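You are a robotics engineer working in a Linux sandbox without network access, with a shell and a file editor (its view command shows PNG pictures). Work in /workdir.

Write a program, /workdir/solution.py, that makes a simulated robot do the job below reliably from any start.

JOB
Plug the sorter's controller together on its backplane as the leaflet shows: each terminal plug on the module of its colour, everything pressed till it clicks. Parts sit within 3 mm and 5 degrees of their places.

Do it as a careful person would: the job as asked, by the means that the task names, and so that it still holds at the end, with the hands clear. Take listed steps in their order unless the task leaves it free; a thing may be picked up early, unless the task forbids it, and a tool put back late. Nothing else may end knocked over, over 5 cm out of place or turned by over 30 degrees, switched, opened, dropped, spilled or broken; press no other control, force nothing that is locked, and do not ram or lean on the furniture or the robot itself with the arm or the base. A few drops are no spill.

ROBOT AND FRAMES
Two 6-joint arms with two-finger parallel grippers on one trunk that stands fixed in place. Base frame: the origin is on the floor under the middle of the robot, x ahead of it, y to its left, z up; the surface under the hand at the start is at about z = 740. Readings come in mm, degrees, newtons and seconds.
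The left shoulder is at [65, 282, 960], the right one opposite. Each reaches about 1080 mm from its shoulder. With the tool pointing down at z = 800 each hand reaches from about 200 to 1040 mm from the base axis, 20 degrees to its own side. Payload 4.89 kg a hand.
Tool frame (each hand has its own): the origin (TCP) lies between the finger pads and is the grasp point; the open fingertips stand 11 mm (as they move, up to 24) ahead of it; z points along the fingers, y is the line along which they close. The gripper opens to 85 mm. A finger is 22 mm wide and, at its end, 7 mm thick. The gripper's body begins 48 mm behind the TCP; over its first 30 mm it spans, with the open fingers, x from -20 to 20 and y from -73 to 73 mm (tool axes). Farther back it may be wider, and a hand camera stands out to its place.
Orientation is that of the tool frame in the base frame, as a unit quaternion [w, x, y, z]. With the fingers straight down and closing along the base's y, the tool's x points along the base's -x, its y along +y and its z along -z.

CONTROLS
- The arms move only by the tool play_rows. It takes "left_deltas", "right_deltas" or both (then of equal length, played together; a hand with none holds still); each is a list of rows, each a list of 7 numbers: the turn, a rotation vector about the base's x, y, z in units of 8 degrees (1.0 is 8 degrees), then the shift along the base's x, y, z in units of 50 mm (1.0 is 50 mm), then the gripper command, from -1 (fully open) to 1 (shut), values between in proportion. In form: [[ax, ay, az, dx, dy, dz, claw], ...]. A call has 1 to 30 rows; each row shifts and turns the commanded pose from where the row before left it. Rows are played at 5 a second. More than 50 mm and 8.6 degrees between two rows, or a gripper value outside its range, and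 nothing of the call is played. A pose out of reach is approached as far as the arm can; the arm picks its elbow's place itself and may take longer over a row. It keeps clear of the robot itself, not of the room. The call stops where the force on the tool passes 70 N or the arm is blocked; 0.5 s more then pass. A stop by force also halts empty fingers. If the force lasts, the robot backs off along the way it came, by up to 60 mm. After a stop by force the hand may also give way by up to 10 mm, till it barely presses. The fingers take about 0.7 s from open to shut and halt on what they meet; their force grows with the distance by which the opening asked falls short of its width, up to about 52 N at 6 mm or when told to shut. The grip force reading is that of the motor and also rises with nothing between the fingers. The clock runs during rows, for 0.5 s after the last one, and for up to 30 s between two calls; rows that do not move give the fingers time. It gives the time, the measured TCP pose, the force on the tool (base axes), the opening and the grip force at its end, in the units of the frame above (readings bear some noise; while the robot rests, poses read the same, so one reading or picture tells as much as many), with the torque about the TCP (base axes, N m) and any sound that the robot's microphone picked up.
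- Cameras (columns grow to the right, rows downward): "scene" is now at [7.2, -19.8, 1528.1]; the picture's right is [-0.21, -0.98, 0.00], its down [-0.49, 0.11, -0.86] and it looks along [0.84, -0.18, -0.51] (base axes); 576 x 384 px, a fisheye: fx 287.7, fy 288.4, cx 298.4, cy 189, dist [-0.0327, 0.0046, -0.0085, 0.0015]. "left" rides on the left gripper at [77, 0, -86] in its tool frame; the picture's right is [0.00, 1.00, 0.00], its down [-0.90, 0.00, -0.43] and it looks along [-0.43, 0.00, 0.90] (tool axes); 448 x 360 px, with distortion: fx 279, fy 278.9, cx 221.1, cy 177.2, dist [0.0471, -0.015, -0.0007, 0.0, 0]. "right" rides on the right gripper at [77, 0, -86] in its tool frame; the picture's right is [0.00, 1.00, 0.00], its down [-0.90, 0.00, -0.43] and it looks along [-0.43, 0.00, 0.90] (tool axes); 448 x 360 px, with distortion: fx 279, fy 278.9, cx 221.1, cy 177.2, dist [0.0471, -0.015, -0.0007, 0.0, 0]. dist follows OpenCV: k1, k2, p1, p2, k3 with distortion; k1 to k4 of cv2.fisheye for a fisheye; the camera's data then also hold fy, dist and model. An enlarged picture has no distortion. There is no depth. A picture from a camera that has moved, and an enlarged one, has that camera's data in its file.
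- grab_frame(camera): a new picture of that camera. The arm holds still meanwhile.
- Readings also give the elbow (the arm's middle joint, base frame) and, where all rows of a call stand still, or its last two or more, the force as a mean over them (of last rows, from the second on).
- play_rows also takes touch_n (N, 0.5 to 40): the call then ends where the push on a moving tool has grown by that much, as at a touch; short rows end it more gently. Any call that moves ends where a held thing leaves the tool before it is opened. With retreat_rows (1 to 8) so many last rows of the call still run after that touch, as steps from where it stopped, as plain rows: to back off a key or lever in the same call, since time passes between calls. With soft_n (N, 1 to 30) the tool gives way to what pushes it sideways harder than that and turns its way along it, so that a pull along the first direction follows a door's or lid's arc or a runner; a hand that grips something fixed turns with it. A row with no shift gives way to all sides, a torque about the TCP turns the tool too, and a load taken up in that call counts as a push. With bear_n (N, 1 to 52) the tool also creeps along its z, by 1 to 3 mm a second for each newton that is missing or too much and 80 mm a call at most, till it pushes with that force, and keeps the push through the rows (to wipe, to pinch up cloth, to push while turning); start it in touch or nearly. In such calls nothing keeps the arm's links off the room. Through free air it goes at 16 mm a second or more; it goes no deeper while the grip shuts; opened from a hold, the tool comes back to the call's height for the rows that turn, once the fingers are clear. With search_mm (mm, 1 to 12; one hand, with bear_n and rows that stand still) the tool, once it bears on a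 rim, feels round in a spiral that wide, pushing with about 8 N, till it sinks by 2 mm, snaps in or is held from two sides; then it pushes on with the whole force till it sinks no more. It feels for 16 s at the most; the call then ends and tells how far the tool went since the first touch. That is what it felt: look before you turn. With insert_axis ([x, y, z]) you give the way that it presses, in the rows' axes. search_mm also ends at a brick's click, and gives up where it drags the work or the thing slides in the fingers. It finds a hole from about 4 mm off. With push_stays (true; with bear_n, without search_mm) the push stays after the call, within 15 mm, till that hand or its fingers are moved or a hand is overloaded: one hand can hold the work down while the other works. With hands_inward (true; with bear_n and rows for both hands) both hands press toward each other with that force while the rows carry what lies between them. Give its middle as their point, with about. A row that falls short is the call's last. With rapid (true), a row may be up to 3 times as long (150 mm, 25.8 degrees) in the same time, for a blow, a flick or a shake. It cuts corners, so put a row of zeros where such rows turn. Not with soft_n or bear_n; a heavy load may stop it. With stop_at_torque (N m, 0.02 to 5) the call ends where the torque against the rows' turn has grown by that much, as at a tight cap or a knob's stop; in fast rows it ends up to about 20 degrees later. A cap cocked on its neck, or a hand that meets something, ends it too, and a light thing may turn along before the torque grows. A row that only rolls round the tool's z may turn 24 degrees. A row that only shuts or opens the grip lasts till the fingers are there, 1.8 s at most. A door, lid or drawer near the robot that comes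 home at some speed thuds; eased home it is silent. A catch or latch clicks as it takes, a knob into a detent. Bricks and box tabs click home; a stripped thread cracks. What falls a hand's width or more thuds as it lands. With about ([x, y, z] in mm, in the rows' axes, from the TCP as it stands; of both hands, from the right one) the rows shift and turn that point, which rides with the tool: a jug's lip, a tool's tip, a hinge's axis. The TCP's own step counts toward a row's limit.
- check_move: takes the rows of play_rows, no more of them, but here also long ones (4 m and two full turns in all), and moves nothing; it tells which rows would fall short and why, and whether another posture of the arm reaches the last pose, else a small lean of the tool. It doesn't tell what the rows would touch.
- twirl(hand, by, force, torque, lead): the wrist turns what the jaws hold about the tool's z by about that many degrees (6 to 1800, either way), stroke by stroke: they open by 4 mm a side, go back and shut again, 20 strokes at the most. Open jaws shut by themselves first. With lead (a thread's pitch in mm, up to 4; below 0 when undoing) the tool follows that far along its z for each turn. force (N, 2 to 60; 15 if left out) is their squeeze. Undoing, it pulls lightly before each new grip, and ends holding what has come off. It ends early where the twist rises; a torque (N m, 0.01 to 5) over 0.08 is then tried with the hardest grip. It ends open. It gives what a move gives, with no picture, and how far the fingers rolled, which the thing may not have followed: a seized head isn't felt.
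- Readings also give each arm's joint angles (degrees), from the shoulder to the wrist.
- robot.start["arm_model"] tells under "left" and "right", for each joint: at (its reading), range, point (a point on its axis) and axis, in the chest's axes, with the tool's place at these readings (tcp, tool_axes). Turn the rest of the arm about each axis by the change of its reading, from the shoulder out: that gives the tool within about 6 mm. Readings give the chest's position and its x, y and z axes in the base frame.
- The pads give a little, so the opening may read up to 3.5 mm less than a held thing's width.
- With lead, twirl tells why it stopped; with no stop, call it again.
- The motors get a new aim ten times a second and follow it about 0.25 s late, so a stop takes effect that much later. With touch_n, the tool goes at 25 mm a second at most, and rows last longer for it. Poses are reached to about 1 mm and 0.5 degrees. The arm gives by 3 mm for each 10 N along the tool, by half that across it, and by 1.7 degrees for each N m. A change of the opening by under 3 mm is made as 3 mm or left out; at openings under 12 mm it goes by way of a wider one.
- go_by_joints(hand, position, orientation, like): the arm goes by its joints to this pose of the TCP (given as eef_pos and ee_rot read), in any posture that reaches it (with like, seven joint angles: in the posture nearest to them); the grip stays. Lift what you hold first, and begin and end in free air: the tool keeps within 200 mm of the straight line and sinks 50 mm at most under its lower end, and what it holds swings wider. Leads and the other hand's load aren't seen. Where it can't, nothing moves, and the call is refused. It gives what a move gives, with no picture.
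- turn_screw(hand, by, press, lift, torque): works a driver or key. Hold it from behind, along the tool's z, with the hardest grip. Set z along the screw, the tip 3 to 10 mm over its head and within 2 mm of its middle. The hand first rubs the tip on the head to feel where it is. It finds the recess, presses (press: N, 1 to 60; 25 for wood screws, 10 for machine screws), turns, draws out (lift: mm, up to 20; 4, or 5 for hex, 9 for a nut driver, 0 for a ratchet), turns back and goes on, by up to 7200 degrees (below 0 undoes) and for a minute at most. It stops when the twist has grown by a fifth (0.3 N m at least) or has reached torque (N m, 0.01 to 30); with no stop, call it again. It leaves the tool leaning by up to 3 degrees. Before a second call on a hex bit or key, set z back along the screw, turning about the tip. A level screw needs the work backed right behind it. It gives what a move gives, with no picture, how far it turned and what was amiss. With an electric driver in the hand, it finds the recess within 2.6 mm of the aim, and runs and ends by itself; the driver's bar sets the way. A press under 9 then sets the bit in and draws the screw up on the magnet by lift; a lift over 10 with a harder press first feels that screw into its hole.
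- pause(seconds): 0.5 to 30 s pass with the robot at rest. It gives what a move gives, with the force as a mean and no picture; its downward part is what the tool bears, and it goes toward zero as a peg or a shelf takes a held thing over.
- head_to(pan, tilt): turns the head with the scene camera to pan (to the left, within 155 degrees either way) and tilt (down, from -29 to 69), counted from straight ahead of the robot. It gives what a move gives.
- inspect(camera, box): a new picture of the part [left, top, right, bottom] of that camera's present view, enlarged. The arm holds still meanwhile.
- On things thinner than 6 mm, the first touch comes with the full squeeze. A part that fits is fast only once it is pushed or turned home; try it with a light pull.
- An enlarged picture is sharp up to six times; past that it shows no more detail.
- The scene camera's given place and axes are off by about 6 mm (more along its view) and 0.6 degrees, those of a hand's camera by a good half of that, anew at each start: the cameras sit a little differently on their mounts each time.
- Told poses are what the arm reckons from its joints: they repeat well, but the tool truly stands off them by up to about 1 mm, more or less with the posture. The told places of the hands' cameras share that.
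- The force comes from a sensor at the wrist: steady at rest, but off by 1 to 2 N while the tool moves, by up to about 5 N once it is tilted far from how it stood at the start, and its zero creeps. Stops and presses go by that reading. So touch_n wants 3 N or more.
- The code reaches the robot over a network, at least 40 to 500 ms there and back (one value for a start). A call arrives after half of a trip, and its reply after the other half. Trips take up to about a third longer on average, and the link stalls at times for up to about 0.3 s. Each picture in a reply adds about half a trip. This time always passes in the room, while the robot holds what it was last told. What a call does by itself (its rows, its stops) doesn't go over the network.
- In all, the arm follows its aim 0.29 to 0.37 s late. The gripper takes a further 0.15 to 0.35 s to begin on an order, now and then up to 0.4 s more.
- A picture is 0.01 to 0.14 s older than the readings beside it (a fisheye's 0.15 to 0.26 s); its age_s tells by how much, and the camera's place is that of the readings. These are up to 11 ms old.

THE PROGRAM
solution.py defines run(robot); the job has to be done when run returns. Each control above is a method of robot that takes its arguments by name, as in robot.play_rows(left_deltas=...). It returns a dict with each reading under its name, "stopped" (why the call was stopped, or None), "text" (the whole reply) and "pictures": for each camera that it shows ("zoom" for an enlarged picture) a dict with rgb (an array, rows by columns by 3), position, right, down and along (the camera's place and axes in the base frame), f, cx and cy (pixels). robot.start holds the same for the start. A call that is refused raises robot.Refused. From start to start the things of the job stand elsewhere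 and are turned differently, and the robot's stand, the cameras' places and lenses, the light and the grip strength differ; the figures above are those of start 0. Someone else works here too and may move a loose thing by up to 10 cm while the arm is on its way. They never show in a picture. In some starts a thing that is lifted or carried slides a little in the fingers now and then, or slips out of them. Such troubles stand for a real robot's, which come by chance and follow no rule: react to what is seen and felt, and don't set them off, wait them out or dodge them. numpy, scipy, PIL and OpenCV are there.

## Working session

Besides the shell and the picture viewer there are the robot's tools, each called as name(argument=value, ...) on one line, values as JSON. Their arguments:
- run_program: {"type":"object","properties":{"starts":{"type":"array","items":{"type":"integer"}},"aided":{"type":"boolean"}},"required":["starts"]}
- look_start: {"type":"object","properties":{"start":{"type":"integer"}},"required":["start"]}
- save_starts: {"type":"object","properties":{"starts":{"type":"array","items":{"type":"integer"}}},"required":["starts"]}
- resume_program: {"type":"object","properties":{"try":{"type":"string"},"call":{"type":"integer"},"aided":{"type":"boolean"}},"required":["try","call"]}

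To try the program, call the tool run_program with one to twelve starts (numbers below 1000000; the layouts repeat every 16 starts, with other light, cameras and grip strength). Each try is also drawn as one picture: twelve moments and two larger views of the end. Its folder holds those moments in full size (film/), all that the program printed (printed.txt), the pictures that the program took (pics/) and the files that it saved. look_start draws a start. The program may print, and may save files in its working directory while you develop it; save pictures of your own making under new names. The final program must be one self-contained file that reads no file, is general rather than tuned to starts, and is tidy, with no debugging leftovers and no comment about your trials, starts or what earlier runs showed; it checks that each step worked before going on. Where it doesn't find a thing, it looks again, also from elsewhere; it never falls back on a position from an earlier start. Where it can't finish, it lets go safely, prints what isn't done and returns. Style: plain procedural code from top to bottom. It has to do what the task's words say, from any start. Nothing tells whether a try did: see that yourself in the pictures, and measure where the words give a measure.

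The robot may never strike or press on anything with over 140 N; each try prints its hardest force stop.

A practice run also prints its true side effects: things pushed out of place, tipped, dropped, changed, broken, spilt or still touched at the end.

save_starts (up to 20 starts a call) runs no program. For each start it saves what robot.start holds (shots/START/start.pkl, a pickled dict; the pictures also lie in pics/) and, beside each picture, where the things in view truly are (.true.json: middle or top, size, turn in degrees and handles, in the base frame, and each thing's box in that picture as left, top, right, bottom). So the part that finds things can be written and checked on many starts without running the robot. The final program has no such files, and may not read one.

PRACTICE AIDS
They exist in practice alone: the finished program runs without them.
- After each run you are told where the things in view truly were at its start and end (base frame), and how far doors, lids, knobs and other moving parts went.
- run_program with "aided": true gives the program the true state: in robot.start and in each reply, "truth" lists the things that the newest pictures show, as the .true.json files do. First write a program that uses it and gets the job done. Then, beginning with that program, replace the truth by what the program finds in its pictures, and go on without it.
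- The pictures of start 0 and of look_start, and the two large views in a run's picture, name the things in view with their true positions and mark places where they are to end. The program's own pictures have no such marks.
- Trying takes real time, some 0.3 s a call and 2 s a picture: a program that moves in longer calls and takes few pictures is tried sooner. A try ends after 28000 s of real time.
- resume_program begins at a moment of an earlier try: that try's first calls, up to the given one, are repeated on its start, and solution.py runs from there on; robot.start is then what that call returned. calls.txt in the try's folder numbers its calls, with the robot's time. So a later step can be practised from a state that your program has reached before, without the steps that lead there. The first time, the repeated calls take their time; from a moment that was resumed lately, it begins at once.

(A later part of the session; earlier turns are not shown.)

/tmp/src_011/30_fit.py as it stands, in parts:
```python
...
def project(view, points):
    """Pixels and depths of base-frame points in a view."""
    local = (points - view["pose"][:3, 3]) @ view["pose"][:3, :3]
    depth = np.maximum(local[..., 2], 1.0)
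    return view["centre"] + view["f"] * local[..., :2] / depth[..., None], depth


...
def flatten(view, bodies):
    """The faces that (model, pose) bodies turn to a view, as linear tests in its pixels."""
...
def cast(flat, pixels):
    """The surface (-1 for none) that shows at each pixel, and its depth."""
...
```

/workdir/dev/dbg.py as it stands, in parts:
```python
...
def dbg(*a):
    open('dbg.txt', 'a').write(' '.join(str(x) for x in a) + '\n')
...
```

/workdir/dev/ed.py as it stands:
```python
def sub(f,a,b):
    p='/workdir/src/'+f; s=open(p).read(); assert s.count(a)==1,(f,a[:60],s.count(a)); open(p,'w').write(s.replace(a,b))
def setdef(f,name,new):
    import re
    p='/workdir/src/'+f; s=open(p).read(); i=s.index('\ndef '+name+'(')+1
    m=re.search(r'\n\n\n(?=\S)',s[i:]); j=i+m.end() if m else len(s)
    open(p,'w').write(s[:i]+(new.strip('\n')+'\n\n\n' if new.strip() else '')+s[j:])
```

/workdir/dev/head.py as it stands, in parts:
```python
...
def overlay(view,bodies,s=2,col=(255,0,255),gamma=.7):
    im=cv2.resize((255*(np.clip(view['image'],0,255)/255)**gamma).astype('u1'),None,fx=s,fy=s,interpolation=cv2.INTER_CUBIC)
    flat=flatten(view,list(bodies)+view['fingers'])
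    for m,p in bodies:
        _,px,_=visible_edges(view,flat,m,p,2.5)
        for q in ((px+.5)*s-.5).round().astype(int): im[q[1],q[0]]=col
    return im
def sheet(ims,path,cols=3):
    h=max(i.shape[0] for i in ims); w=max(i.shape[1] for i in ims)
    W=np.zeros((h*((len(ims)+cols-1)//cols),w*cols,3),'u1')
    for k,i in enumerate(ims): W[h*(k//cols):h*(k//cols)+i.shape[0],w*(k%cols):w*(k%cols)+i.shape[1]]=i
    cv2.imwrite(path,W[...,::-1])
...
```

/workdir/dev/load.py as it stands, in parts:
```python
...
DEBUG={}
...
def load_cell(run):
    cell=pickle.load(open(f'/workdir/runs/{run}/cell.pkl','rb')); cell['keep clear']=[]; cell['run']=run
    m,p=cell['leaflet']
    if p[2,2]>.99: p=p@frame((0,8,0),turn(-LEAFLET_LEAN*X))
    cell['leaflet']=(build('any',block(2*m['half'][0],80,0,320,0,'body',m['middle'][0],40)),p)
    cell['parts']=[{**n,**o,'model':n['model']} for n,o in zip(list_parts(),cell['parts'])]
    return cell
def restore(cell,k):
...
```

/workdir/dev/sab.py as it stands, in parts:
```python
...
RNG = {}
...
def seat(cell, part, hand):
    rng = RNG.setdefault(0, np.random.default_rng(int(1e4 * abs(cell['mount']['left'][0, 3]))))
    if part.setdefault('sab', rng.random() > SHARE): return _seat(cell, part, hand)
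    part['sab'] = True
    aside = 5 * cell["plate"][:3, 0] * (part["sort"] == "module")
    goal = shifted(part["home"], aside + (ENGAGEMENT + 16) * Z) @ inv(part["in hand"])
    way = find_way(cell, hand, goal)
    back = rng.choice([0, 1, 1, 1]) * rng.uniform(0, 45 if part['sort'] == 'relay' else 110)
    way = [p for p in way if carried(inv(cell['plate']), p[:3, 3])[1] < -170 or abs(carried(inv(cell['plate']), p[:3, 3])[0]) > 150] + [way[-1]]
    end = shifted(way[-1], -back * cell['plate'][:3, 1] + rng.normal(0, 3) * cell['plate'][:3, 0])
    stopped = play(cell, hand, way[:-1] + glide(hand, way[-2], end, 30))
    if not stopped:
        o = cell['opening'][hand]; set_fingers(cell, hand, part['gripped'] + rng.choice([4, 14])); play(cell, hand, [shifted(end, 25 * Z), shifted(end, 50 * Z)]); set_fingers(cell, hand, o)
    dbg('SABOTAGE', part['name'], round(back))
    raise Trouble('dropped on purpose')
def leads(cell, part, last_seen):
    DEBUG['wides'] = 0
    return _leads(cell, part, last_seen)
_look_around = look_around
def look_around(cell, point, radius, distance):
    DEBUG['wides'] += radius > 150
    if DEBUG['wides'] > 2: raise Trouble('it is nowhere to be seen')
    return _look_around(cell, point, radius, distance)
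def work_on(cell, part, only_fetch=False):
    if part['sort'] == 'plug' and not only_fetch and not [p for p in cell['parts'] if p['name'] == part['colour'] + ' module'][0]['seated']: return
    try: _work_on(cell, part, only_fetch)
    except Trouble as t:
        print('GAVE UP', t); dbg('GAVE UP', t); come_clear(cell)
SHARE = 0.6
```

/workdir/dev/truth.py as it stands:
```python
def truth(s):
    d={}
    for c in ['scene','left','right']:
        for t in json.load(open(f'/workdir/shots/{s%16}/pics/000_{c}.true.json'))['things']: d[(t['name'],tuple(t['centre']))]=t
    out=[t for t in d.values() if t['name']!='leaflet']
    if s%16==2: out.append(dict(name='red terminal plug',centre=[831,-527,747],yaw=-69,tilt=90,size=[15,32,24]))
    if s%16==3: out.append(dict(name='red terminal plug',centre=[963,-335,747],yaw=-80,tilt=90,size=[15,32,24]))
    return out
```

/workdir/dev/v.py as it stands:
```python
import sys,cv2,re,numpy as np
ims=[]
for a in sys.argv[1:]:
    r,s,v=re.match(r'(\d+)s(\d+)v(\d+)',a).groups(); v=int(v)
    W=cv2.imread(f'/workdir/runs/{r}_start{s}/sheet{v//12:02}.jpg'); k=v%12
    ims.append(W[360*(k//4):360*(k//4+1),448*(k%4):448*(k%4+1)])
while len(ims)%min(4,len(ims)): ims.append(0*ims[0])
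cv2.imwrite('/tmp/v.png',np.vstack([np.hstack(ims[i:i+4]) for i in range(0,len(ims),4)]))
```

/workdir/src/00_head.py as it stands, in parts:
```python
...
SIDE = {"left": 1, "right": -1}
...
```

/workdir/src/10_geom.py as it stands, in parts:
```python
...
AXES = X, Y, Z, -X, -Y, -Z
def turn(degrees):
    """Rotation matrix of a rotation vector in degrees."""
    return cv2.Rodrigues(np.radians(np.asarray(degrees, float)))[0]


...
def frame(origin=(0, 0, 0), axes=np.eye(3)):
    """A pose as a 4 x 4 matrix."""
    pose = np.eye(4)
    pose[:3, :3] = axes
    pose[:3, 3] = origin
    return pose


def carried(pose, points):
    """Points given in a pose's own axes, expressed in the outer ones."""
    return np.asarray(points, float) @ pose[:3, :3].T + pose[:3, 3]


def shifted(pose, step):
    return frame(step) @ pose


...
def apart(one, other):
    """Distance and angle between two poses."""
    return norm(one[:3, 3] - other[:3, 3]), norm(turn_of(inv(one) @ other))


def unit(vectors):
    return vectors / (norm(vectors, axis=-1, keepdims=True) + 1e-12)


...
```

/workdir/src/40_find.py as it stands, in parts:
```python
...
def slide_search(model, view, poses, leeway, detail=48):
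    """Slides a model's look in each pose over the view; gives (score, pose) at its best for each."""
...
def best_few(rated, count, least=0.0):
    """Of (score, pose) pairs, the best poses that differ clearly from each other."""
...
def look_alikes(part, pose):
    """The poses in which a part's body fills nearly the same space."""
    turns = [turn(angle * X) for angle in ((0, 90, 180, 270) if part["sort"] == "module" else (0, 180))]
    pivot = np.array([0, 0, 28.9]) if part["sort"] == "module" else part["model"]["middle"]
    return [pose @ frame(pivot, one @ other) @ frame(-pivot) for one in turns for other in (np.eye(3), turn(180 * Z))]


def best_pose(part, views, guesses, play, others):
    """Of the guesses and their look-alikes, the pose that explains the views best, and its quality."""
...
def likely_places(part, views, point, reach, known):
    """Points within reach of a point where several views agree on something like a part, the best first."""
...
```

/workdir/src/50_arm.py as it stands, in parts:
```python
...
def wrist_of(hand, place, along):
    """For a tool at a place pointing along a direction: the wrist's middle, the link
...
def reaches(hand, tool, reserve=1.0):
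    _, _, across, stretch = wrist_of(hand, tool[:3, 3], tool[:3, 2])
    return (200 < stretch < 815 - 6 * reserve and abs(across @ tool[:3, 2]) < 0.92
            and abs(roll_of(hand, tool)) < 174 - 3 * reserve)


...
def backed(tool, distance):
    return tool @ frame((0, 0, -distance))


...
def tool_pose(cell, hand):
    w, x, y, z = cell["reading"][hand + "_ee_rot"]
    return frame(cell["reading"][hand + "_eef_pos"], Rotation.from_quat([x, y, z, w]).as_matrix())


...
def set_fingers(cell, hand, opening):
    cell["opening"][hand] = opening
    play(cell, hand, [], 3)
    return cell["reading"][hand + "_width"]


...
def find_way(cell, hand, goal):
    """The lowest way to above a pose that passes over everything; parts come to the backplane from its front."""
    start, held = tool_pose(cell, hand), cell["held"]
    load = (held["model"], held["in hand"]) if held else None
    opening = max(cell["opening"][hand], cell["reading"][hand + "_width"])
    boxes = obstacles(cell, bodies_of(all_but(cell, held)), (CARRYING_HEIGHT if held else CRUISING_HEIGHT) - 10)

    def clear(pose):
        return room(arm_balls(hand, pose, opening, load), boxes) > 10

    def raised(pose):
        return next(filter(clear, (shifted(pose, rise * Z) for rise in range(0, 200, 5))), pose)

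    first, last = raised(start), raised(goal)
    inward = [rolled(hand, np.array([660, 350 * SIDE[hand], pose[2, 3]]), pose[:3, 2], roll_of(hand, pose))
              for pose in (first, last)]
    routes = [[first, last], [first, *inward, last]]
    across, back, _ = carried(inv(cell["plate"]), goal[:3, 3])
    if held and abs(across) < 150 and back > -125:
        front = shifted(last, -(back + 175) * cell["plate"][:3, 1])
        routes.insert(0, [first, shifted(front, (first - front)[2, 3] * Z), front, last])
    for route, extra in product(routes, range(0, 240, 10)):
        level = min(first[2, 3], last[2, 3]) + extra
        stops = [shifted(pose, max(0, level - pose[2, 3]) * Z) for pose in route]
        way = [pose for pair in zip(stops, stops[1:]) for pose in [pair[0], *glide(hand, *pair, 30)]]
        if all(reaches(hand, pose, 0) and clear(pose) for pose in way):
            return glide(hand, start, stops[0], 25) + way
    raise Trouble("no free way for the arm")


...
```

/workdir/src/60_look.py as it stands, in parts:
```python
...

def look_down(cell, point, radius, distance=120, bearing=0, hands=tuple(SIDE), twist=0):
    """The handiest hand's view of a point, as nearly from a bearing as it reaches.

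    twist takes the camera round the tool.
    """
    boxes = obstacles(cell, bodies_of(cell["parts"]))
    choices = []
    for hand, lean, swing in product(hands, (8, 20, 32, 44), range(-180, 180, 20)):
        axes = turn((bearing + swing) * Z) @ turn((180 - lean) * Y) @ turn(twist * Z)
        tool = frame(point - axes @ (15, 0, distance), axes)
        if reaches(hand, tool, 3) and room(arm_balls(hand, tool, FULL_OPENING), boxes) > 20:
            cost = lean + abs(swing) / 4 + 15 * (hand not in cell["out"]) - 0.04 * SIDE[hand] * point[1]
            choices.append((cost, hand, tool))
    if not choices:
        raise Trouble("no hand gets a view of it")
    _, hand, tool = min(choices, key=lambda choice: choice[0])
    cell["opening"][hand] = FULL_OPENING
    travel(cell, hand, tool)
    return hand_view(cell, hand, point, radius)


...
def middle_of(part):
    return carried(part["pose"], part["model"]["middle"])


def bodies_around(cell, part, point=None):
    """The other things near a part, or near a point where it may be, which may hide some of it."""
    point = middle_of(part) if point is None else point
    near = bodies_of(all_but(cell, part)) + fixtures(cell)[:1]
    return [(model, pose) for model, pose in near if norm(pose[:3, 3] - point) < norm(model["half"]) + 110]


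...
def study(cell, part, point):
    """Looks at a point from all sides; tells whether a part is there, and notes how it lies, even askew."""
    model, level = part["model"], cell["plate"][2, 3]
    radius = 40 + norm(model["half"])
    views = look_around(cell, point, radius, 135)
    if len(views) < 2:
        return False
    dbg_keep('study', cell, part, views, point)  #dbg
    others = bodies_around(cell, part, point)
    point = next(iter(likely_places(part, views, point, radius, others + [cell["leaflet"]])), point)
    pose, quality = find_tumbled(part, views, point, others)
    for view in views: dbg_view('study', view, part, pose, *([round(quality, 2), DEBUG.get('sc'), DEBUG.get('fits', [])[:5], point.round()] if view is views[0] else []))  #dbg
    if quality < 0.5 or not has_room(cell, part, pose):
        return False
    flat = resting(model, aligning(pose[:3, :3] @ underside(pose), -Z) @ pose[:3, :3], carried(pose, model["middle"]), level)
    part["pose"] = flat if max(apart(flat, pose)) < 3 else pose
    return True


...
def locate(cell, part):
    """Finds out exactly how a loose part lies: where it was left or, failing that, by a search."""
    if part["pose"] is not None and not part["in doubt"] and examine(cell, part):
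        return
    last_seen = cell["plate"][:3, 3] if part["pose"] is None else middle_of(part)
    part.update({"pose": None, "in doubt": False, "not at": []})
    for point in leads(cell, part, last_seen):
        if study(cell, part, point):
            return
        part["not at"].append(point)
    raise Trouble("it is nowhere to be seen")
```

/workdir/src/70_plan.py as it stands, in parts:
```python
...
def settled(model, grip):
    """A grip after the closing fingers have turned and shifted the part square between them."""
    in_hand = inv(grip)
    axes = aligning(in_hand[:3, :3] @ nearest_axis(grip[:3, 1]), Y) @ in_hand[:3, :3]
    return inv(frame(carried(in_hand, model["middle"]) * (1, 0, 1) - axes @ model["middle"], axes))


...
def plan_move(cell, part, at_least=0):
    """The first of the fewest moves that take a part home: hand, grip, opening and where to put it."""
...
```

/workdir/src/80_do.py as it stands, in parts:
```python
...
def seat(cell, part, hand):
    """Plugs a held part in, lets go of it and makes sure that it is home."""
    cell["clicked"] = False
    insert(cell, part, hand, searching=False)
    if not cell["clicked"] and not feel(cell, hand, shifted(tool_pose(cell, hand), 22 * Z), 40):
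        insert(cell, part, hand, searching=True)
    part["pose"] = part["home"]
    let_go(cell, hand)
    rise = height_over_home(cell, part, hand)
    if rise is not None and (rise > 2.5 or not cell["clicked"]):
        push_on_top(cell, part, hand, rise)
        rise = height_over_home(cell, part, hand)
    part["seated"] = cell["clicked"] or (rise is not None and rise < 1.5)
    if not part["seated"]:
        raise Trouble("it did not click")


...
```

```bash
cd /workdir; for s in 7 2; do echo == $s; grep -E "SABOT|TROUBLE|votes|study|stopped|GAVE|thud|skew [1-9]|search" runs/012_start$s/dbg.txt | grep -v "on purpose" | sed -e 's/array//g' | uniq | cut -c1-170 | head -90 | awk '!/no free way/ || c++<3'; done; python3 dev/stats.py 012
```

```text
== 7
TROUBLE grey module row 22 steps farther than a row can t 157.9
  votes [(0.333, ([844., 278., 782.]))]
  view 5 study 0.77 0.79 [(14771, 0.79, 0), (14771, 0.8, 0), (14775, 0.79, 0), (14778, 0.79, 0), (15009, 0.52, 3)] [844. 278. 782.]
SABOTAGE teal module 59
  votes [(0.113, ([854.,  -9., 818.]))]
  votes [(0.161, ([842.,  -8., 822.]))]
  view 17 study 0.66 0.55 [(24908, 0.55, 0), (25077, 0.49, 2), (28602, 0.33, 180), (28877, 0.21, 90), (29007, 0.27, 81)] [842.  -8. 822.]
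TROUBLE teal module it is no longer where it was t 486.3
  votes [(0.144, ([847.,  -8., 818.]))]
  votes [(0.153, ([839.,  -8., 822.]))]
  view 22 study 0.65 0.54 [(24757, 0.54, 0), (24978, 0.48, 4), (27511, 0.35, 179), (27794, 0.29, 180), (28100, 0.17, 87)] [839.  -8. 822.]
   stopped: stopped in row 9 (left hand): the held thing left the tool t 619.4 [717.7, -4.1, 874.2] 45.2
TROUBLE teal module the held thing left the tool t 619.4
  votes [(0.376, ([740.,  -5., 782.]))]
  votes [(0.322, ([736.,  -4., 782.]))]
  view 27 study 0.87 0.89 [(16550, 0.89, 0), (16550, 0.89, 0), (16551, 0.89, 0), (18093, 0.9, 180), (18095, 0.9, 180)] [736.  -4. 782.]
TROUBLE blue module row 11 steps farther than a row can t 916.9
  votes [(0.216, ([ 823., -398.,  774.]))]
  view 45 study 0.8 0.78 [(6366, 0.78, 0), (6367, 0.78, 0), (8960, 0.52, 180), (8964, 0.52, 180), (9086, 0.19, 180)] [ 823. -398.  774.]
SABOTAGE red module 33
  votes [(0.555, ([ 881., -123.,  794.]))]
  votes [(0.55, ([ 879., -125.,  794.]))]
  view 57 study 0.76 0.72 [(17879, 0.72, 0), (18304, 0.69, 180), (18310, 0.7, 180), (18354, 0.6, 180), (18407, 0.63, 180)] [ 879. -125.  794.]
   stopped: stopped in row 22 (left hand): the held thing left the tool t 1399.0 [670.9, -141.4, 830.3] 45.2
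TROUBLE green module the held thing left the tool t 1399.0
  votes [(0.113, ([ 672., -141.,  778.]))]
  view 72 study 0.78 0.74 [(6985, 0.74, 0), (6992, 0.75, 0), (7274, 0.59, 4), (7914, 0.42, 8), (8887, 0.35, 179)] [ 672. -141.  778.]
SABOTAGE green module 26
  votes [(0.44, ([1029., -166.,  766.]))]
  view 77 study 0.82 0.8 [(6853, 0.8, 0), (7387, 0.74, 180), (7391, 0.75, 180), (7396, 0.76, 180), (7398, 0.73, 180)] [1029. -166.  766.]
   stopped: stopped in row 11 (left hand): the held thing left the tool t 1851.1 [941.8, 234.2, 808.6] 46.0
TROUBLE black module the held thing left the tool t 1851.1
  votes [(0.478, ([976., 228., 762.]))]
  view 99 study 0.89 0.86 [(5566, 0.86, 0), (5568, 0.88, 0), (5571, 0.89, 0), (5633, 0.89, 180), (6274, 0.77, 90)] [976. 228. 762.]
SABOTAGE black module 96
  votes [(0.504, ([ 795., -225.,  766.]))]
  view 110 study 0.87 0.87 [(8456, 0.87, 0), (8490, 0.83, 180), (8499, 0.87, 180), (8905, 0.76, 90), (8913, 0.75, 179)] [ 795. -225.  766.]
   stopped: stopped in row 5 (right hand): the held thing left the tool t 2320.7 [822.4, -259.9, 821.4] 19.2
TROUBLE blue plug the held thing left the tool t 2320.7
  votes [(0.69, ([ 823., -216.,  754.]))]
  view 129 study 0.84 0.83 [(5855, 0.83, 0), (6338, 0.78, 180), (6344, 0.77, 180), (6758, 0.54, 174), (7081, 0.55, 180)] [ 823. -216.  754.]
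TROUBLE blue plug row 7 steps farther than a row can t 2444.4
  votes [(0.211, ([ 787., -267.,  754.]))]
  view 137 study 0.83 0.81 [(4557, 0.81, 0), (4557, 0.81, 0), (6345, 0.72, 180), (6348, 0.72, 180), (8216, 0.5, 177)] [ 787. -267.  754.]
SABOTAGE red plug 20
  votes [(0.409, ([ 841., -105.,  766.])), (0.283, ([897., -73., 826.]))]
  votes [(0.521, ([ 844., -107.,  762.]))]
  view 149 study 0.81 0.86 [(22185, 0.86, 0), (22190, 0.86, 1), (22192, 0.87, 0), (22518, 0.72, 180), (22533, 0.68, 180)] [ 844. -107.  762.]
   stopped: stopped in row 27 (right hand): the held thing left the tool t 2879.9 [756.6, -76.5, 875.5] 19.2
   sound: thud t 2879.9
TROUBLE red plug the held thing left the tool t 2879.9
  votes [(0.681, ([ 747., -141.,  754.]))]
  view 163 study 0.88 0.87 [(7994, 0.87, 0), (8015, 0.87, 1), (8016, 0.87, 1), (8017, 0.86, 1), (8131, 0.67, 2)] [ 747. -141.  754.]
SABOTAGE green plug 35
  votes [(0.563, ([830., -98., 770.])), (0.014, ([894., -90., 822.]))]
  votes [(0.602, ([ 832., -100.,  766.]))]
  view 181 study 0.77 0.76 [(23809, 0.76, 0), (23811, 0.77, 0), (23817, 0.77, 0), (24314, 0.65, 180), (24476, 0.39, 7)] [ 832. -100.  766.]
 move green plug right lean 20 skew 20 [828. -99. 766.] [ 692. -100.  764.] t 3224.3
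TROUBLE green plug it did not come along t 3264.5
  votes [(0.616, ([ 830., -101.,  766.])), (0.01, ([898., -93., 818.]))]
  votes [(0.64, ([833., -98., 766.]))]
  view 186 study 0.76 0.73 [(23691, 0.73, 0), (23692, 0.7, 0), (23696, 0.73, 0), (23697, 0.73, 0), (24223, 0.62, 180)] [833. -98. 766.]
 move green plug right lean 40 skew 20 [ 828. -100.  766.] [ 692. -100.  764.] t 3352.7
SABOTAGE orange relay 21
  votes [(0.716, ([694.,  37., 758.]))]
  view 217 study 0.88 0.86 [(3900, 0.86, 0), (3903, 0.87, 0), (3903, 0.88, 0), (3905, 0.86, 0), (3906, 0.87, 0)] [694.  37. 758.]
SABOTAGE white relay 35
  votes [(0.647, ([715., -20., 762.]))]
  view 232 study 0.85 0.89 [(14665, 0.89, 0), (14665, 0.89, 0), (14900, 0.83, 180), (14901, 0.83, 180), (15381, 0.67, 6)] [715. -20. 762.]
   stopped: stopped in row 4 (right hand): the held thing left the tool t 4275.4 [716.5, 169.5, 823.7] 14.8
SABOTAGE orange relay 0
  votes [(0.452, ([720., 172., 770.]))]
  view 254 study 0.88 0.91 [(3905, 0.91, 0), (3906, 0.91, 0), (3908, 0.91, 0), (3911, 0.84, 0), (3913, 0.88, 0)] [720. 172. 770.]
== 2
TROUBLE grey module row 8 steps farther than a row can t 173.8
  votes [(0.417, ([786., 202., 779.]))]
  view 8 study 0.79 0.83 [(14823, 0.83, 0), (14825, 0.83, 0), (15034, 0.7, 2), (15146, 0.6, 3), (17086, 0.51, 180)] [786. 202. 779.]
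SABOTAGE teal module 47
  votes [(0.197, ([863., -12., 823.]))]
  votes [(0.164, ([860., -11., 819.]))]
  view 20 study 0.39 0.16 [(30490, 0.16, 0), (30673, 0.17, 1), (30975, 0.19, 179), (31083, 0.17, 180), (31632, 0.16, 11)] [860. -11. 819.]
  votes [(0.187, ([860., -19., 815.]))]
TROUBLE teal module it is nowhere to be seen t 494.2
  votes [(0.192, ([858., -19., 815.]))]
  votes [(0.169, ([855., -15., 819.]))]
  view 24 study 0.7 0.67 [(25033, 0.67, 0), (25064, 0.67, 0), (27986, 0.45, 180), (28314, 0.32, 90), (28536, 0.28, 180)] [855. -15. 819.]
SABOTAGE blue module 19
  votes [(0.334, ([1019., -139.,  775.]))]
  view 39 study 0.86 0.86 [(5808, 0.86, 0), (5814, 0.85, 0), (5815, 0.85, 0), (5819, 0.85, 0), (5824, 0.85, 0)] [1019. -139.  775.]
SABOTAGE red module 15
  votes [(0.042, ([1020.,  -81.,  775.]))]
  votes [(0.062, ([1046.,  -87.,  759.]))]
  view 57 study 0.79 0.79 [(12730, 0.79, 0), (12733, 0.79, 0), (14552, 0.44, 8), (15307, 0.29, 180), (15424, 0.33, 180)] [1046.  -87.  759.]
SABOTAGE green module 0
TROUBLE green module no free way for the arm t 1282.1
TROUBLE green module it is nowhere to be seen t 1282.1
TROUBLE green module no free way for the arm t 1314.8
GAVE UP green module: no free way for the arm
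TROUBLE orange relay row 21 steps farther than a row can t 1520.0
  votes [(0.697, ([593.,  68., 759.]))]
  view 91 study 0.91 0.93 [(3914, 0.92, 0), (3914, 0.93, 0), (3914, 0.93, 0), (3915, 0.93, 0), (3923, 0.92, 1)] [593.  68. 759.]
examine 79 [0.75 0.78 0.81 0.86 0.92] 0.75 012s7v230 white relay; 0.77 012s7v116 black module; 0.77 012s7v123 grey plug; 0.78 012s7v238 white relay
take 100 [0.32 0.71 0.76 0.84 0.96] 0.32 012s7v21 teal module; 0.47 012s2v28 teal module; 0.6 012s7v26 teal module; 0.67 012s7v117 black module
hold 75 [0.44 0.61 0.66 0.71 0.9 ] 0.44 012s7v191 green plug; 0.58 012s7v118 black module; 0.59 012s7v237 white relay; 0.61 012s2v29 teal module
-slide 75 [-4.9 -1.5 -0.7 -0.5 -0.1] -4.9 012s2v29 teal module; -3.3 012s7v171 red plug; -2.9 012s7v191 green plug; -1.5 012s2v81 black module
-twist 75 [-5.2  -3.33 -0.5  -0.2   0.  ] -5.2 012s2v81 black module; -5.2 012s7v134 blue plug; -3.8 012s7v191 green plug; -3.4 012s7v197 green plug
plate 23 [0.54 0.58 0.64 0.67 0.78] 0.54 012s7 orange relay; 0.58 012s2 orange relay; 0.59 012s7 grey plug; 0.61 012s7 yellow plug
-touch module 11 [-8.   -7.85 -7.65 -6.7  -6.2 ] -8.0 012s2 grey module; -7.7 012s2 blue module; -7.7 012s2 red module; -7.6 012s7 grey module
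-lateral 23 [-1.1  -0.96 -0.4  -0.3  -0.1 ] -1.1 012s2 grey module; -1.0 012s7 yellow module; -0.6 012s2 teal module; -0.6 012s7 green module
end 23 [-0.7 -0.4 -0.1  0.1  1. ] -0.7 012s7 yellow module; -0.4 012s2 grey module; -0.4 012s2 orange relay; -0.2 012s7 grey module
-force module 11 [-42. -42. -42. -42. -32.] -42.0 012s2 blue module; -42.0 012s2 grey module; -42.0 012s2 red module; -42.0 012s7 grey module
-off 23 [-1.1  -0.79 -0.45 -0.3   0.  ] -1.1 012s7 grey module; -0.8 012s7 yellow module; -0.7 012s7 black module; -0.5 012s2 blue module
-touch relay 7 [-6.9 -6.9 -6.8 -6.6 -5.3] -6.9 012s2 orange relay; -6.9 012s7 orange relay; -6.7 012s2 orange relay; -6.6 012s7 orange relay
-force relay 7 [-42. -42. -42. -32. -32.] -42.0 012s2 orange relay; -42.0 012s2 orange relay; -42.0 012s7 orange relay; -32.0 012s2 orange relay
-touch plug 5 [-7.   -6.98 -6.9  -6.8  -6.1 ] -7.0 012s7 grey plug; -6.9 012s7 green plug; -6.8 012s7 yellow plug; -6.4 012s7 red plug
-force plug 5 [-42. -42. -42. -42. -32.] -42.0 012s7 green plug; -42.0 012s7 grey plug; -42.0 012s7 yellow plug; -32.0 012s7 blue plug
```

```bash
cd /workdir; python3 dev/v.py 012s7v{17,18,19,21} 012s2v{20,21,22,28} 012s7v{181,182,185,191}
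```

```text
(no output)
```

View /tmp/v.png

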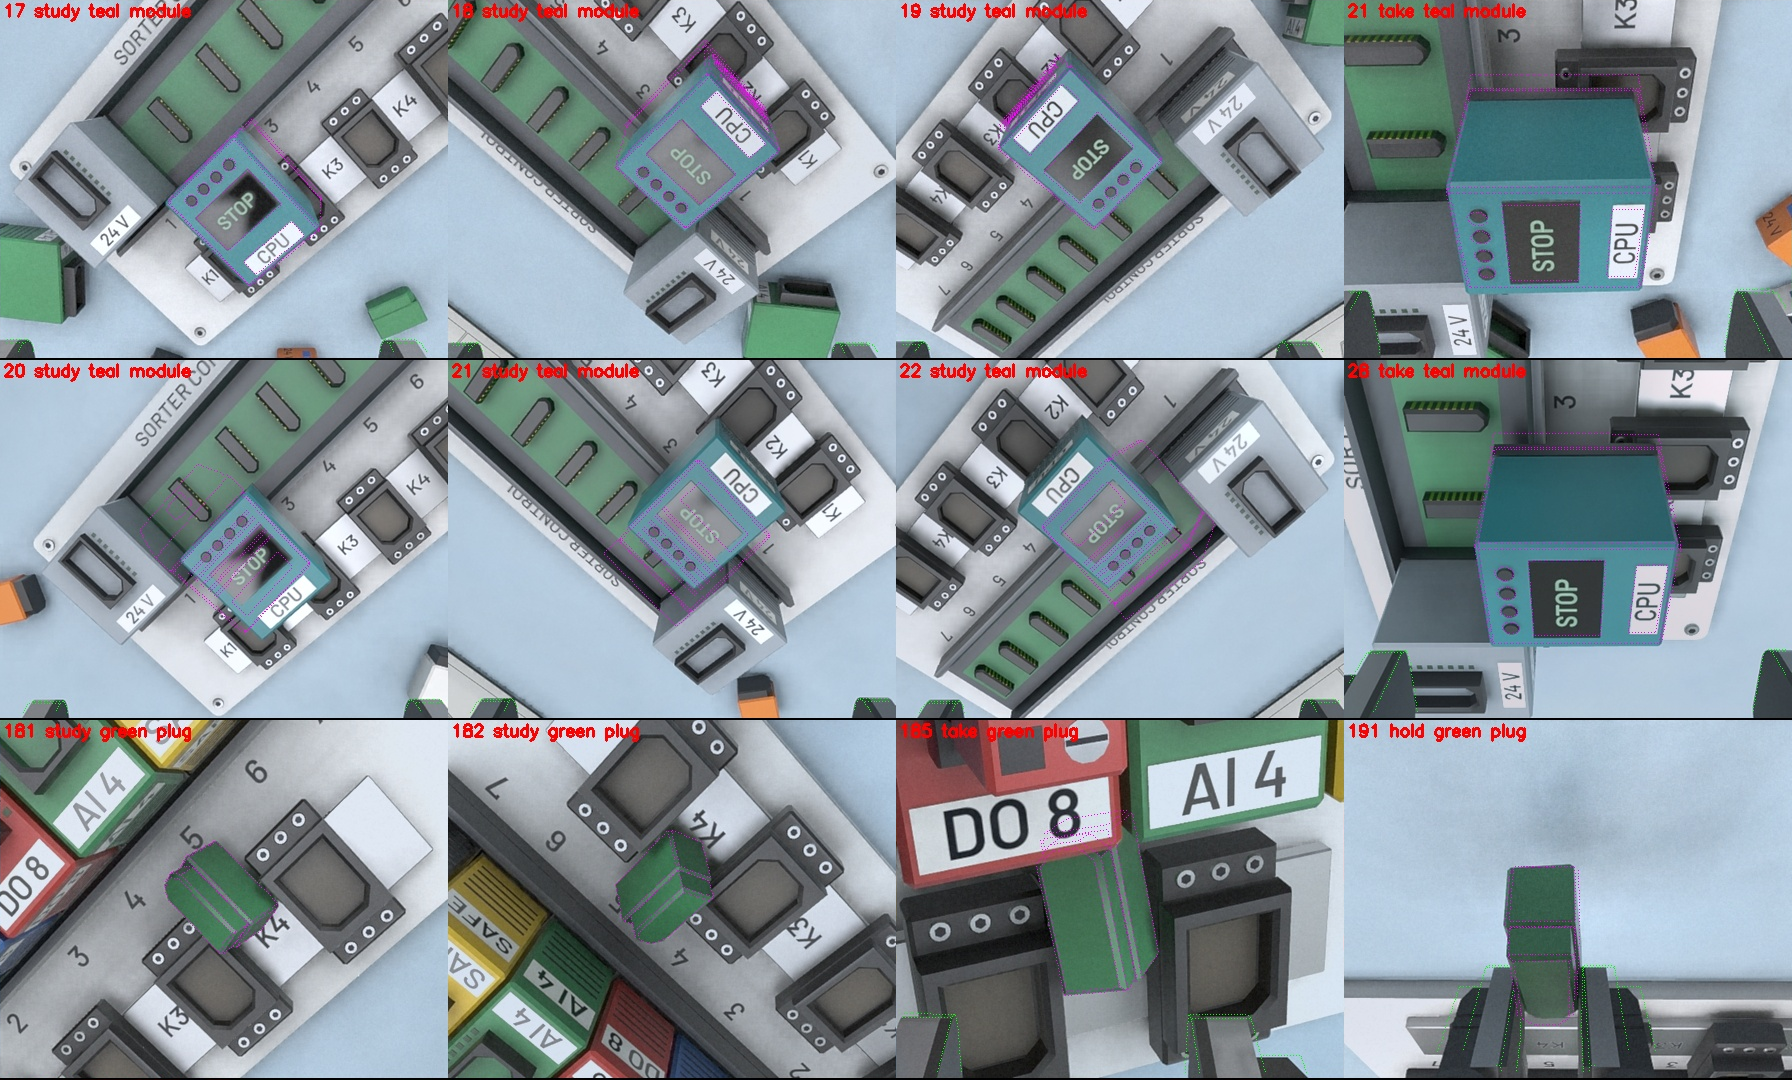

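```bash
cd /workdir; python3 - <<'E'
exec(open('/workdir/dev/ed.py').read())
setdef('40_find.py','find_tumbled','''
def find_tumbled(part, views, point, others):
    """A part that lies anyhow near a point, seen from several sides: pose and quality."""
    model, play = part["model"], (5, 5, 5, 10, 10, 10)
    turns = [turn(yaw * Z) @ turn(tilt * Y) @ turn(spin * X) for yaw in range(0, 360, 15)
             for tilt, count in ((0, 20), (-18, 20), (-36, 16), (-54, 12), (-72, 8), (-90, 1))
             for spin in np.arange(count) * 360 / count]
    poses = [frame(point - axes @ model["middle"], axes) for axes in turns]
    rays = [unit(point - view["pose"][:3, 3]) for view in views]
    across = np.array([np.eye(3) - np.outer(ray, ray) for ray in rays])
    for leeway, detail in ((0.55, 32), (0.3, 48)):
        rated = []
        for pose, *found in zip(poses, *[slide_search(model, view, poses, leeway * norm(model["half"]), detail)
                                         for view in views]):
            pull = sum(plane @ (slid - pose)[:3, 3] for plane, (_, slid) in zip(across, found))
            rated.append((np.mean([score for score, _ in found]),
                          shifted(pose, np.linalg.solve(across.sum(0) + 0.03 * np.eye(3), pull))))
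        rated.sort(key=lambda pair: -pair[0])
        poses = [alike for _, pose in rated[:120] for alike in look_alikes(part, pose)[:2]]
    pose, _ = best_pose(part, views, best_few(rated, 10), play, others)
    pivot = frame(carried(pose, model["middle"]) + abs(pose[2, :3]) @ model["half"] * Z)
    return best_pose(part, views, [pivot @ frame(axes=turn(7 * axis)) @ inv(pivot) @ pose for axis in (0 * X, *AXES)],
                     play, others)
''')
E
cat > dev/t6.py <<'E'
exec(open('/workdir/dev/load.py').read())
import re
ims=[]
for a in sys.argv[1:]:
    r,s,v=re.match(r'(\d+)s(\d+)v(\d+)',a).groups(); cell=load_cell(f'{r}_start{s}')
    k=[k for k in cell['kept'] if k['tag']=='study' and k['n']==int(v)][0]
    part,views,point=restore(cell,k); t0=time.time()
    others=bodies_around(cell,part,point)
    point=next(iter(likely_places(part,views,point,40+norm(part['model']['half']),others+[cell['leaflet']])),point); t1=time.time()
    pose,q=find_tumbled(part,views,point,others)
    tr=[(t['centre'],t.get('tilt')) for t in (k['truth'] or []) if t['name'].startswith(part['colour']) and t['name'].endswith(part['sort'])]
    print(a,point.round(),round(q,2),DEBUG['fits'][:1],[f for f in DEBUG['fits'] if f[2]>20][:1],carried(pose,part['model']['middle']).round(1),np.degrees(np.arccos(pose[2,2])).round(),tr,round(t1-t0),round(time.time()-t1))
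    ims+=[overlay(v,[(part['model'],pose)],1) for v in views[:4]]
sheet(ims,'/tmp/v.png',4)
E
python3 dev/t6.py 012s7v17 012s7v22 012s7v181 & python3 dev/t6.py 012s2v20 012s2v24 012s7v57; wait
cat > /tmp/t.py <<'E'
exec(open('/workdir/dev/load.py').read())
cell=load_cell('012_start7')
k=[k for k in cell['kept'] if k['tag']=='take']
for kk in k[:12]:
    part,views,_=restore(cell,kk); hand=kk['views'][0][1]; tool=backed(kk['views'][0][3],-60)
    m=plan_move(cell,part); 
    if m[3] is None: continue
    part['in hand']=inv(settled(part['model'],inv(part['pose'])@tool)); cell['held']=part
    q=Rotation.from_matrix(tool[:3,:3]).as_quat(); cell['reading'][hand+'_ee_rot']=[q[3],*q[:3]]; cell['reading'][hand+'_eef_pos']=tool[:3,3]+10*Z; cell['reading'][hand+'_width']=58;cell['opening'][hand]=45
    way=[tool_pose(cell,hand)]+find_way(cell,hand,shifted(m[3],20*Z)@inv(part['in hand']))
    d=np.array([apart(a,b) for a,b in zip(way,way[1:])]); print(part['name'],len(way),d.max(0),d.argmax(0))
E
python3 /tmp/t.py
```

```text
012s7v17 [842.  -8. 822.] 0.73 [(23998, np.float64(0.69), 0)] [(27925, np.float64(0.48), 180)] [832.9  -7.1 799.9] 1.0 [([834.0, -8.0, 799.0], 0)] 0 12
012s7v22 [839.  -8. 822.] 0.75 [(24097, np.float64(0.73), 0)] [(28091, np.float64(0.5), 180)] [833.4  -7.1 799.7] 0.0 [([834.0, -8.0, 799.0], 0)] 0 13
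012s7v181 [ 832. -100.  766.] 0.77 [(23884, np.float64(0.76), 0)] [(24370, np.float64(0.65), 180)] [828.  -99.1 766.4] 143.0 [([828.0, -100.0, 766.0], 143)] 0 10
012s2v20 [860. -11. 819.] 0.66 [(26305, np.float64(0.6), 0)] [(30051, np.float64(0.39), 180)] [844.1 -13.4 802.1] 3.0 [([845.0, -13.0, 799.0], 0)] 0 12
012s2v24 [855. -15. 819.] 0.71 [(25444, np.float64(0.69), 0)] [(29365, np.float64(0.51), 180)] [844.9 -12.3 801.8] 1.0 [([845.0, -13.0, 799.0], 0)] 0 13
012s7v57 [ 879. -125.  794.] 0.77 [(18287, np.float64(0.74), 0)] [(18743, np.float64(0.69), 180)] [ 879.1 -123.5  782.8] 90.0 [([879.0, -124.0, 783.0], 91)] 0 11
grey module 21 [18.33333333  7.22874181] [ 0 12]
teal module 21 [19.93183799  7.40810211] [ 6 12]
teal module 49 [12.5       7.410079] [ 0 47]
teal module 20 [22.5         7.13786148] [ 0 10]
blue module 23 [18.33333333  7.12825271] [ 0 15]
```

```bash
cd /workdir; grep -B4 "steps farther" runs/012_start7/dbg.txt runs/012_start2/dbg.txt | cut -c17-170; grep -n -i -B2 -A2 "refus" runs/012_start7/calls.txt | head -20; cat > /tmp/t.py <<'E'
exec(open('/workdir/dev/load.py').read())
cell=load_cell('012_start7')
k=[k for k in cell['kept'] if k['tag']=='take']
for kk in k[:1]:
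    part,views,_=restore(cell,kk); hand=kk['views'][0][1]; tool=backed(kk['views'][0][3],-60)
    m=plan_move(cell,part); print(m[3][:3,3])
    part['in hand']=inv(settled(part['model'],inv(part['pose'])@tool)); cell['held']=part
    q=Rotation.from_matrix(tool[:3,:3]).as_quat(); cell['reading'][hand+'_ee_rot']=[q[3],*q[:3]]; cell['reading'][hand+'_eef_pos']=tool[:3,3]+10*Z; cell['reading'][hand+'_width']=58;cell['opening'][hand]=45
    way=[tool_pose(cell,hand)]+find_way(cell,hand,shifted(m[3],20*Z)@inv(part['in hand']))
    d=np.array([apart(a,b) for a,b in zip(way,way[1:])]); print(d.round(1).T)
E
python3 /tmp/t.py
```

```text
dbg.txt- move grey module left lean 10 skew 0 [842. 275. 773.] None t 143.4
dbg.txt-  track grey module 0.75 [0.5 0.1]
dbg.txt-  view 4 take
dbg.txt-  gripped 58.0 58.4 61.5 t 157.9
dbg.txt:TROUBLE grey module row 22 steps farther than a row can t 157.9

dbg.txt- move blue module right lean 10 skew 0 [ 841. -401.  773.] None t 902.8
dbg.txt-  track blue module 0.76 [0.3 0. ]
dbg.txt-  view 44 take
dbg.txt-  gripped 58.0 58.4 61.5 t 916.9
dbg.txt:TROUBLE blue module row 11 steps farther than a row can t 916.9

dbg.txt- move blue plug right lean 20 skew 0 [ 817. -275.  752.] None t 2429.2
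dbg.txt-  track blue plug 0.89 [0.5 0.2]
dbg.txt-  view 136 take
dbg.txt-  gripped 32.0 32.0 61.3 t 2444.4
dbg.txt:TROUBLE blue plug row 7 steps farther than a row can t 2444.4

dbg.txt- move grey module left lean 10 skew 0 [816. 200. 773.] None t 161.2
dbg.txt-  track grey module 0.73 [0.2 0.1]
dbg.txt-  view 7 take
dbg.txt-  gripped 58.1 58.4 49.3 t 173.8
dbg.txt:TROUBLE grey module row 8 steps farther than a row can t 173.8

dbg.txt- move orange relay left lean 0 skew 0 [817. 276. 762.] None t 1506.6
dbg.txt-  track orange relay 0.85 [0.7 0. ]
dbg.txt-  view 90 take
dbg.txt-  gripped 28.1 28.0 48.7 t 1520.0
dbg.txt:TROUBLE orange relay row 21 steps farther than a row can t 1520.0
[841.73115414 275.07937307 740.26096652]
[[18.3 18.3 18.3  0.   3.   3.   3.   3.   3.   3.   3.   3.   3.   3.   3.   3.   3.   3.   3.   3. ]
 [ 0.   0.   0.   0.   4.1  4.6  5.1  5.6  6.1  6.5  6.9  7.1  7.2  7.2  7.   6.7  6.4  6.   5.7  5.4]]
```

```bash
cd /workdir; sed -i 's/k\[:1\]/k[1:2]/; s/; print(m\[3\]\[:3,3\])//; s/shifted(m\[3\],20\*Z)/shifted(part["home"],23.5*Z)/' /tmp/t.py; python3 /tmp/t.py
```

```text
[[17.5 17.5  0.  10.3 10.3 10.3 10.3 10.3 10.3 10.3 10.3 10.3 10.3 10.3 10.3 10.3 10.3 10.3 10.3 10.3 10.3 10.3 10.3 10.3 10.3 10.3 10.3 10.3  0.   0.   0.
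  29.2 29.2 29.2 29.2 29.2 29.2]
 [ 0.   0.   0.   7.3  7.3  7.3  7.3  7.3  7.3  7.3  7.3  7.3  7.3  7.3  7.3  7.3  7.3  7.3  7.2  7.2  7.2  7.2  7.2  7.2  7.2  7.2  7.2  7.2  0.   0.   0.
   0.1  0.1  0.   0.   0.1  0.1]]
```

```bash
cd /workdir; grep -n -E "^(6[0-9]|7[0-9]|8[0-9]) " runs/012_start7/calls.txt | grep -B3 -A3 "157.9"; cat > /tmp/hook.py <<'E'


def run(robot):
    for name, rows in (('tiny', [[1e-15, -2e-15, 1e-16, 0, 0, 0, -1]] * 3), ('tiny2', [[1e-9, -2e-9, 1e-9, 1e-14, 0, 0, -1]] * 3),
                       ('turn', [[0, 0, 7.45 / 8, 0.2, 0, 0, -1], [0, 0, -7.45 / 8, -0.2, 0, 0, -1]]), ('big', [[0, 0, 0, 1.2, 0, 0, -1]])):
        try: robot.play_rows(left_deltas=rows); print(name, 'ok')
        except robot.Refused as e: print(name, e)
E
cat > /tmp/t.py <<'E'
exec(open('/workdir/dev/load.py').read())
for run,n in (('012_start7',4),('012_start7',44),('012_start7',136),('012_start2',7),('012_start2',90)):
    cell=load_cell(run)
    kk=[k for k in cell['kept'] if k['tag']=='take' and k['n']==n][0]
    part,views,_=restore(cell,kk); hand=kk['views'][0][1]; tool=backed(kk['views'][0][3],-60)
    part['in hand']=inv(settled(part['model'],inv(part['pose'])@tool)); cell['held']=part
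    q=Rotation.from_matrix(tool[:3,:3]).as_quat(); cell['reading'][hand+'_ee_rot']=[q[3],*q[:3]]; cell['reading'][hand+'_eef_pos']=tool[:3,3]+10*Z; cell['reading'][hand+'_width']=2*part['model']['half'][1];cell['opening'][hand]=15
    aside = 5 * cell["plate"][:3, 0] * (part["sort"] == "module")
    way=[tool_pose(cell,hand)]+find_way(cell,hand,shifted(part["home"],aside+23.5*Z)@inv(part['in hand']))
    d=np.array([apart(a,b) for a,b in zip(way,way[1:])]); print(d.max(0),np.flatnonzero(d[:,0]<1e-3)+1,d[d[:,0]<1e-3].tolist())
E
python3 /tmp/t.py
```

```text
[29.16666667  7.30902969] [ 3 29 30 31] [[0.0, 8.924714182362411e-11], [0.0, 1.0998138583713327e-10], [0.0, 1.0998138845284595e-10], [0.0, 1.0998138583713327e-10]]
[29.16666667  0.30230297] [ 3 17 20] [[0.0, 9.905068990055316e-11], [0.0, 7.033692758806537e-11], [0.0, 7.033692758806537e-11]]
[28.28511272  3.72486209] [ 3 13 17] [[0.0, 1.216069089129626e-10], [0.0, 6.928249593712473e-11], [0.0, 6.928249593712473e-11]]
[29.16666667  4.49446352] [ 3 11 12 13] [[0.0, 6.576430995821117e-11], [0.0, 1.098430998015227e-10], [0.0, 1.0984309886712962e-10], [0.0, 1.098430998015227e-10]]
[29.66666667  7.22980285] [ 3 29 31] [[0.0, 8.887611469702298e-11], [0.0, 1.1070065807179273e-10], [0.0, 1.1070065807179273e-10]]
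```

```bash
cd /workdir; python3 - <<'E'
exec(open('/workdir/dev/ed.py').read())
sub('60_look.py','''hands=tuple(SIDE), twist=0):
    """The handiest hand's view of a point, as nearly from a bearing as it reaches.

    twist takes the camera round the tool.
    """''','''hands=tuple(SIDE), twist=0, slant=8):
    """The handiest hand's view of a point, as nearly from a bearing and at a slant as it reaches.

    twist takes the camera round the tool.
    """''')
sub('60_look.py','cost = lean + abs(swing) / 4','cost = abs(lean - slant) + abs(swing) / 4')
setdef('60_look.py','look_around','''
def look_around(cell, point, radius, distance):
    """Views of a point from up to five sides."""
    views = []
    for bearing, twist, slant in ((0, 135, 8), (-50, 40, 22), (0, 0, 22), (50, -40, 22), (0, -135, 8)):
        with suppress(Trouble):
            views.append(look_down(cell, point, radius, distance, bearing, twist=twist, slant=slant))
    return views
''')
sub('60_look.py','''    pose, quality = find_tumbled(part, views, point, others)
''','''    inner = point + np.array(AXES) * model["half"].min()
    hidden = [np.mean(cast(flatten(view, others), project(view, inner)[0])[1] < project(view, inner)[1]) for view in views]
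    views = [view for view, share in zip(views, hidden) if share <= max(0.5, sorted(hidden)[1])]
    pose, quality = find_tumbled(part, views, point, others)
''')
sub('50_arm.py','''    for route, extra in product(routes, range(0, 240, 10)):
''','''    for lead_in, route, extra in product((0, 4), routes, range(0, 240, 10)):
''')
sub('50_arm.py','''        if all(reaches(hand, pose, 0) and clear(pose) for pose in way):
''','''        if all(reaches(hand, pose, 0) for pose in way[lead_in:]) and all(map(clear, way)):
''')
s=open('dev/sab.py').read()
i=s.index("    way = [p for p in way"); j=s.index("    end = ")
s=s[:i]+"    while len(way) > 2 and carried(inv(cell['plate']), way[-2][:3, 3])[1] > -170: del way[-2]\n"+s[j:]
s=s.replace("set_fingers(cell, hand, part['gripped'] + rng.choice([4, 14])); play(cell, hand, [shifted(end, 25 * Z), shifted(end, 50 * Z)])","set_fingers(cell, hand, part['gripped'] + rng.choice([4, 14])); play(cell, hand, [backed(end, 20), backed(end, 40)])")
open('dev/sab.py','w').write(s)
E
grep -A12 "SABOTAGE green module" runs/012_start2/dbg.txt | cut -c1-150; grep -E "view [0-9]+ home" runs/012_start*/dbg.txt | cut -d' ' -f4- | tr '\n' ';'; python3 - <<'E'
exec(open('/workdir/dev/load.py').read())
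cell=load_cell('012_start2')
for k in cell['kept']:
    if 68<k['n']<84: print(k['tag'],k['n'],cell['parts'][k['part']]['name'],[(v[1],v[3][:3,3].round(),round(wrist_of(v[1],v[3][:3,3],v[3][:3,2])[3])) for v in k['views']])
E
```

```text
SABOTAGE green module 0
TROUBLE green module dropped on purpose t 1277.7
TROUBLE green module no free way for the arm t 1282.1
TROUBLE green module it is nowhere to be seen t 1282.1
TROUBLE green module no free way for the arm t 1314.8
GAVE UP green module: no free way for the arm
  track black module 0.78 [0.1 0.5]
  track orange relay 0.89 [0.3 0.2]
  view 75 examine 0.88 0.87 [(2495, 0.87, 0), (2500, 0.8, 0), (2558, 0.84, 180), (3051, 0.75, 180)]
 move yellow module left lean 38 skew 0 [774. 376. 756.] [742. 226. 741.] t 1319.5
  track yellow module 0.87 [0.7 0.1]
  view 76 take
  gripped 58.1 58.4 49.0 t 1333.1
14 home 0.85 [ 0.1  0.3 -0.1];30 home 0.71 [-0.4 -0.1  1.8];51 home 0.72 [-0.3 -0.2  1.5];66 home 0.7 [-0.2 -0.3  1.5];100 home 0.81 [ 0.1  0.2 -0.8];111 home 0.82 [ 0.4  0.3 -0.3];115 home 0.77 [ 0.1  0.1 -0.6];11 home 0.79 [0.2 0.1 0.8];39 home 0.72 [-0.3  0.1  0.5];51 home 0.77 [-0.1  0.1  0.4];66 home 0.73 [-0.2  0.1  0.8];89 home 0.7 [-0.1 -0.   0.4];96 home 0.76 [-0.1  0.1  0.7];119 home 0.67 [-0.1 -0.1  2.1];126 home 0.74 [0.3 0.1 0.2];143 home 0.81 [-0.   0.2  0.5];175 home 0.87 [-0.1  0.1  1.2];201 home 0.86 [0.  0.3 0.8];211 home 0.78 [-0.1  0.1  0.7];226 home 0.84 [0.2 0.1 0.8];241 home 0.87 [0.4 0.1 0.8];248 home 0.87 [0.4 0.1 0.7];260 home 0.83 [-0.1 -0.2  0.6];hold 69 green module [('left', array([812., 191., 785.]), 655)]
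examine 70 green module [('left', array([816., 202., 876.]), 659)]
take 71 green module [('left', array([842., 245., 809.]), 776)]
hold 72 green module [('left', array([712., 192., 803.]), 568)]
examine 73 green module [('left', array([716., 201., 894.]), 571)]
take 74 green module [('right', array([716., 200., 856.]), 805)]
wide 75 green module []
wide 75 green module []
examine 75 yellow module [('left', array([773., 377., 877.]), 585)]
take 76 yellow module [('left', array([813., 398., 813.]), 804)]
hold 77 yellow module [('left', array([732., 220., 802.]), 501)]
examine 78 yellow module [('left', array([740., 225., 895.]), 585)]
examine 79 black module [('left', array([818., 430., 872.]), 628)]
take 80 black module [('left', array([809., 384., 806.]), 624)]
hold 81 black module [('left', array([655., 294., 796.]), 401)]
examine 82 black module [('left', array([664., 300., 891.]), 495)]
examine 83 orange relay [('left', array([859., 309., 874.]), 678)]
```

```bash
cd /workdir; python3 - <<'E'
exec(open('/workdir/dev/ed.py').read())
sub('80_do.py','(rise > 2.5 or not','(rise > 3.5 or not')
sub('80_do.py','rise < 1.5)','rise < 2.2)')
sub('60_look.py','''    last_seen = cell["plate"][:3, 3] if part["pose"] is None else middle_of(part)
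    part.update({"pose": None, "in doubt": False, "not at": []})
    for point in leads(cell, part, last_seen):
''','''    if part["pose"] is not None:
        part["last seen"] = middle_of(part)
    part.update({"pose": None, "in doubt": False, "not at": []})
    for point in leads(cell, part, part.get("last seen", cell["plate"][:3, 3])):
''')
s=open('dev/sab.py').read()
s=s.replace("SHARE = 0.6\n",'''SHARE = 0.4
_press = press
def dbg_home(cell, part, hand, home):
    rng = RNG[0]
    mode = part.setdefault('mode', rng.choice(['off', 'weak', '', '', '', '', '', '']))
    if mode: dbg('MODE', mode, part['name'])
    if mode == 'off': return home @ frame(part.setdefault('off', 2.7 * turn(rng.uniform(-90, 90) * Z) @ X))
    return home
def press(cell, hand, zero):
    _press(cell, hand, zero - 45 * Z if cell['held'] and cell['held'].get('mode') == 'weak' else zero) if not (cell['held'] and cell['held'].get('mode') == 'weak') else None
''')
open('dev/sab.py','w').write(s)
E
python3 build.py dev/sab.py
```

```text
1790 lines
```

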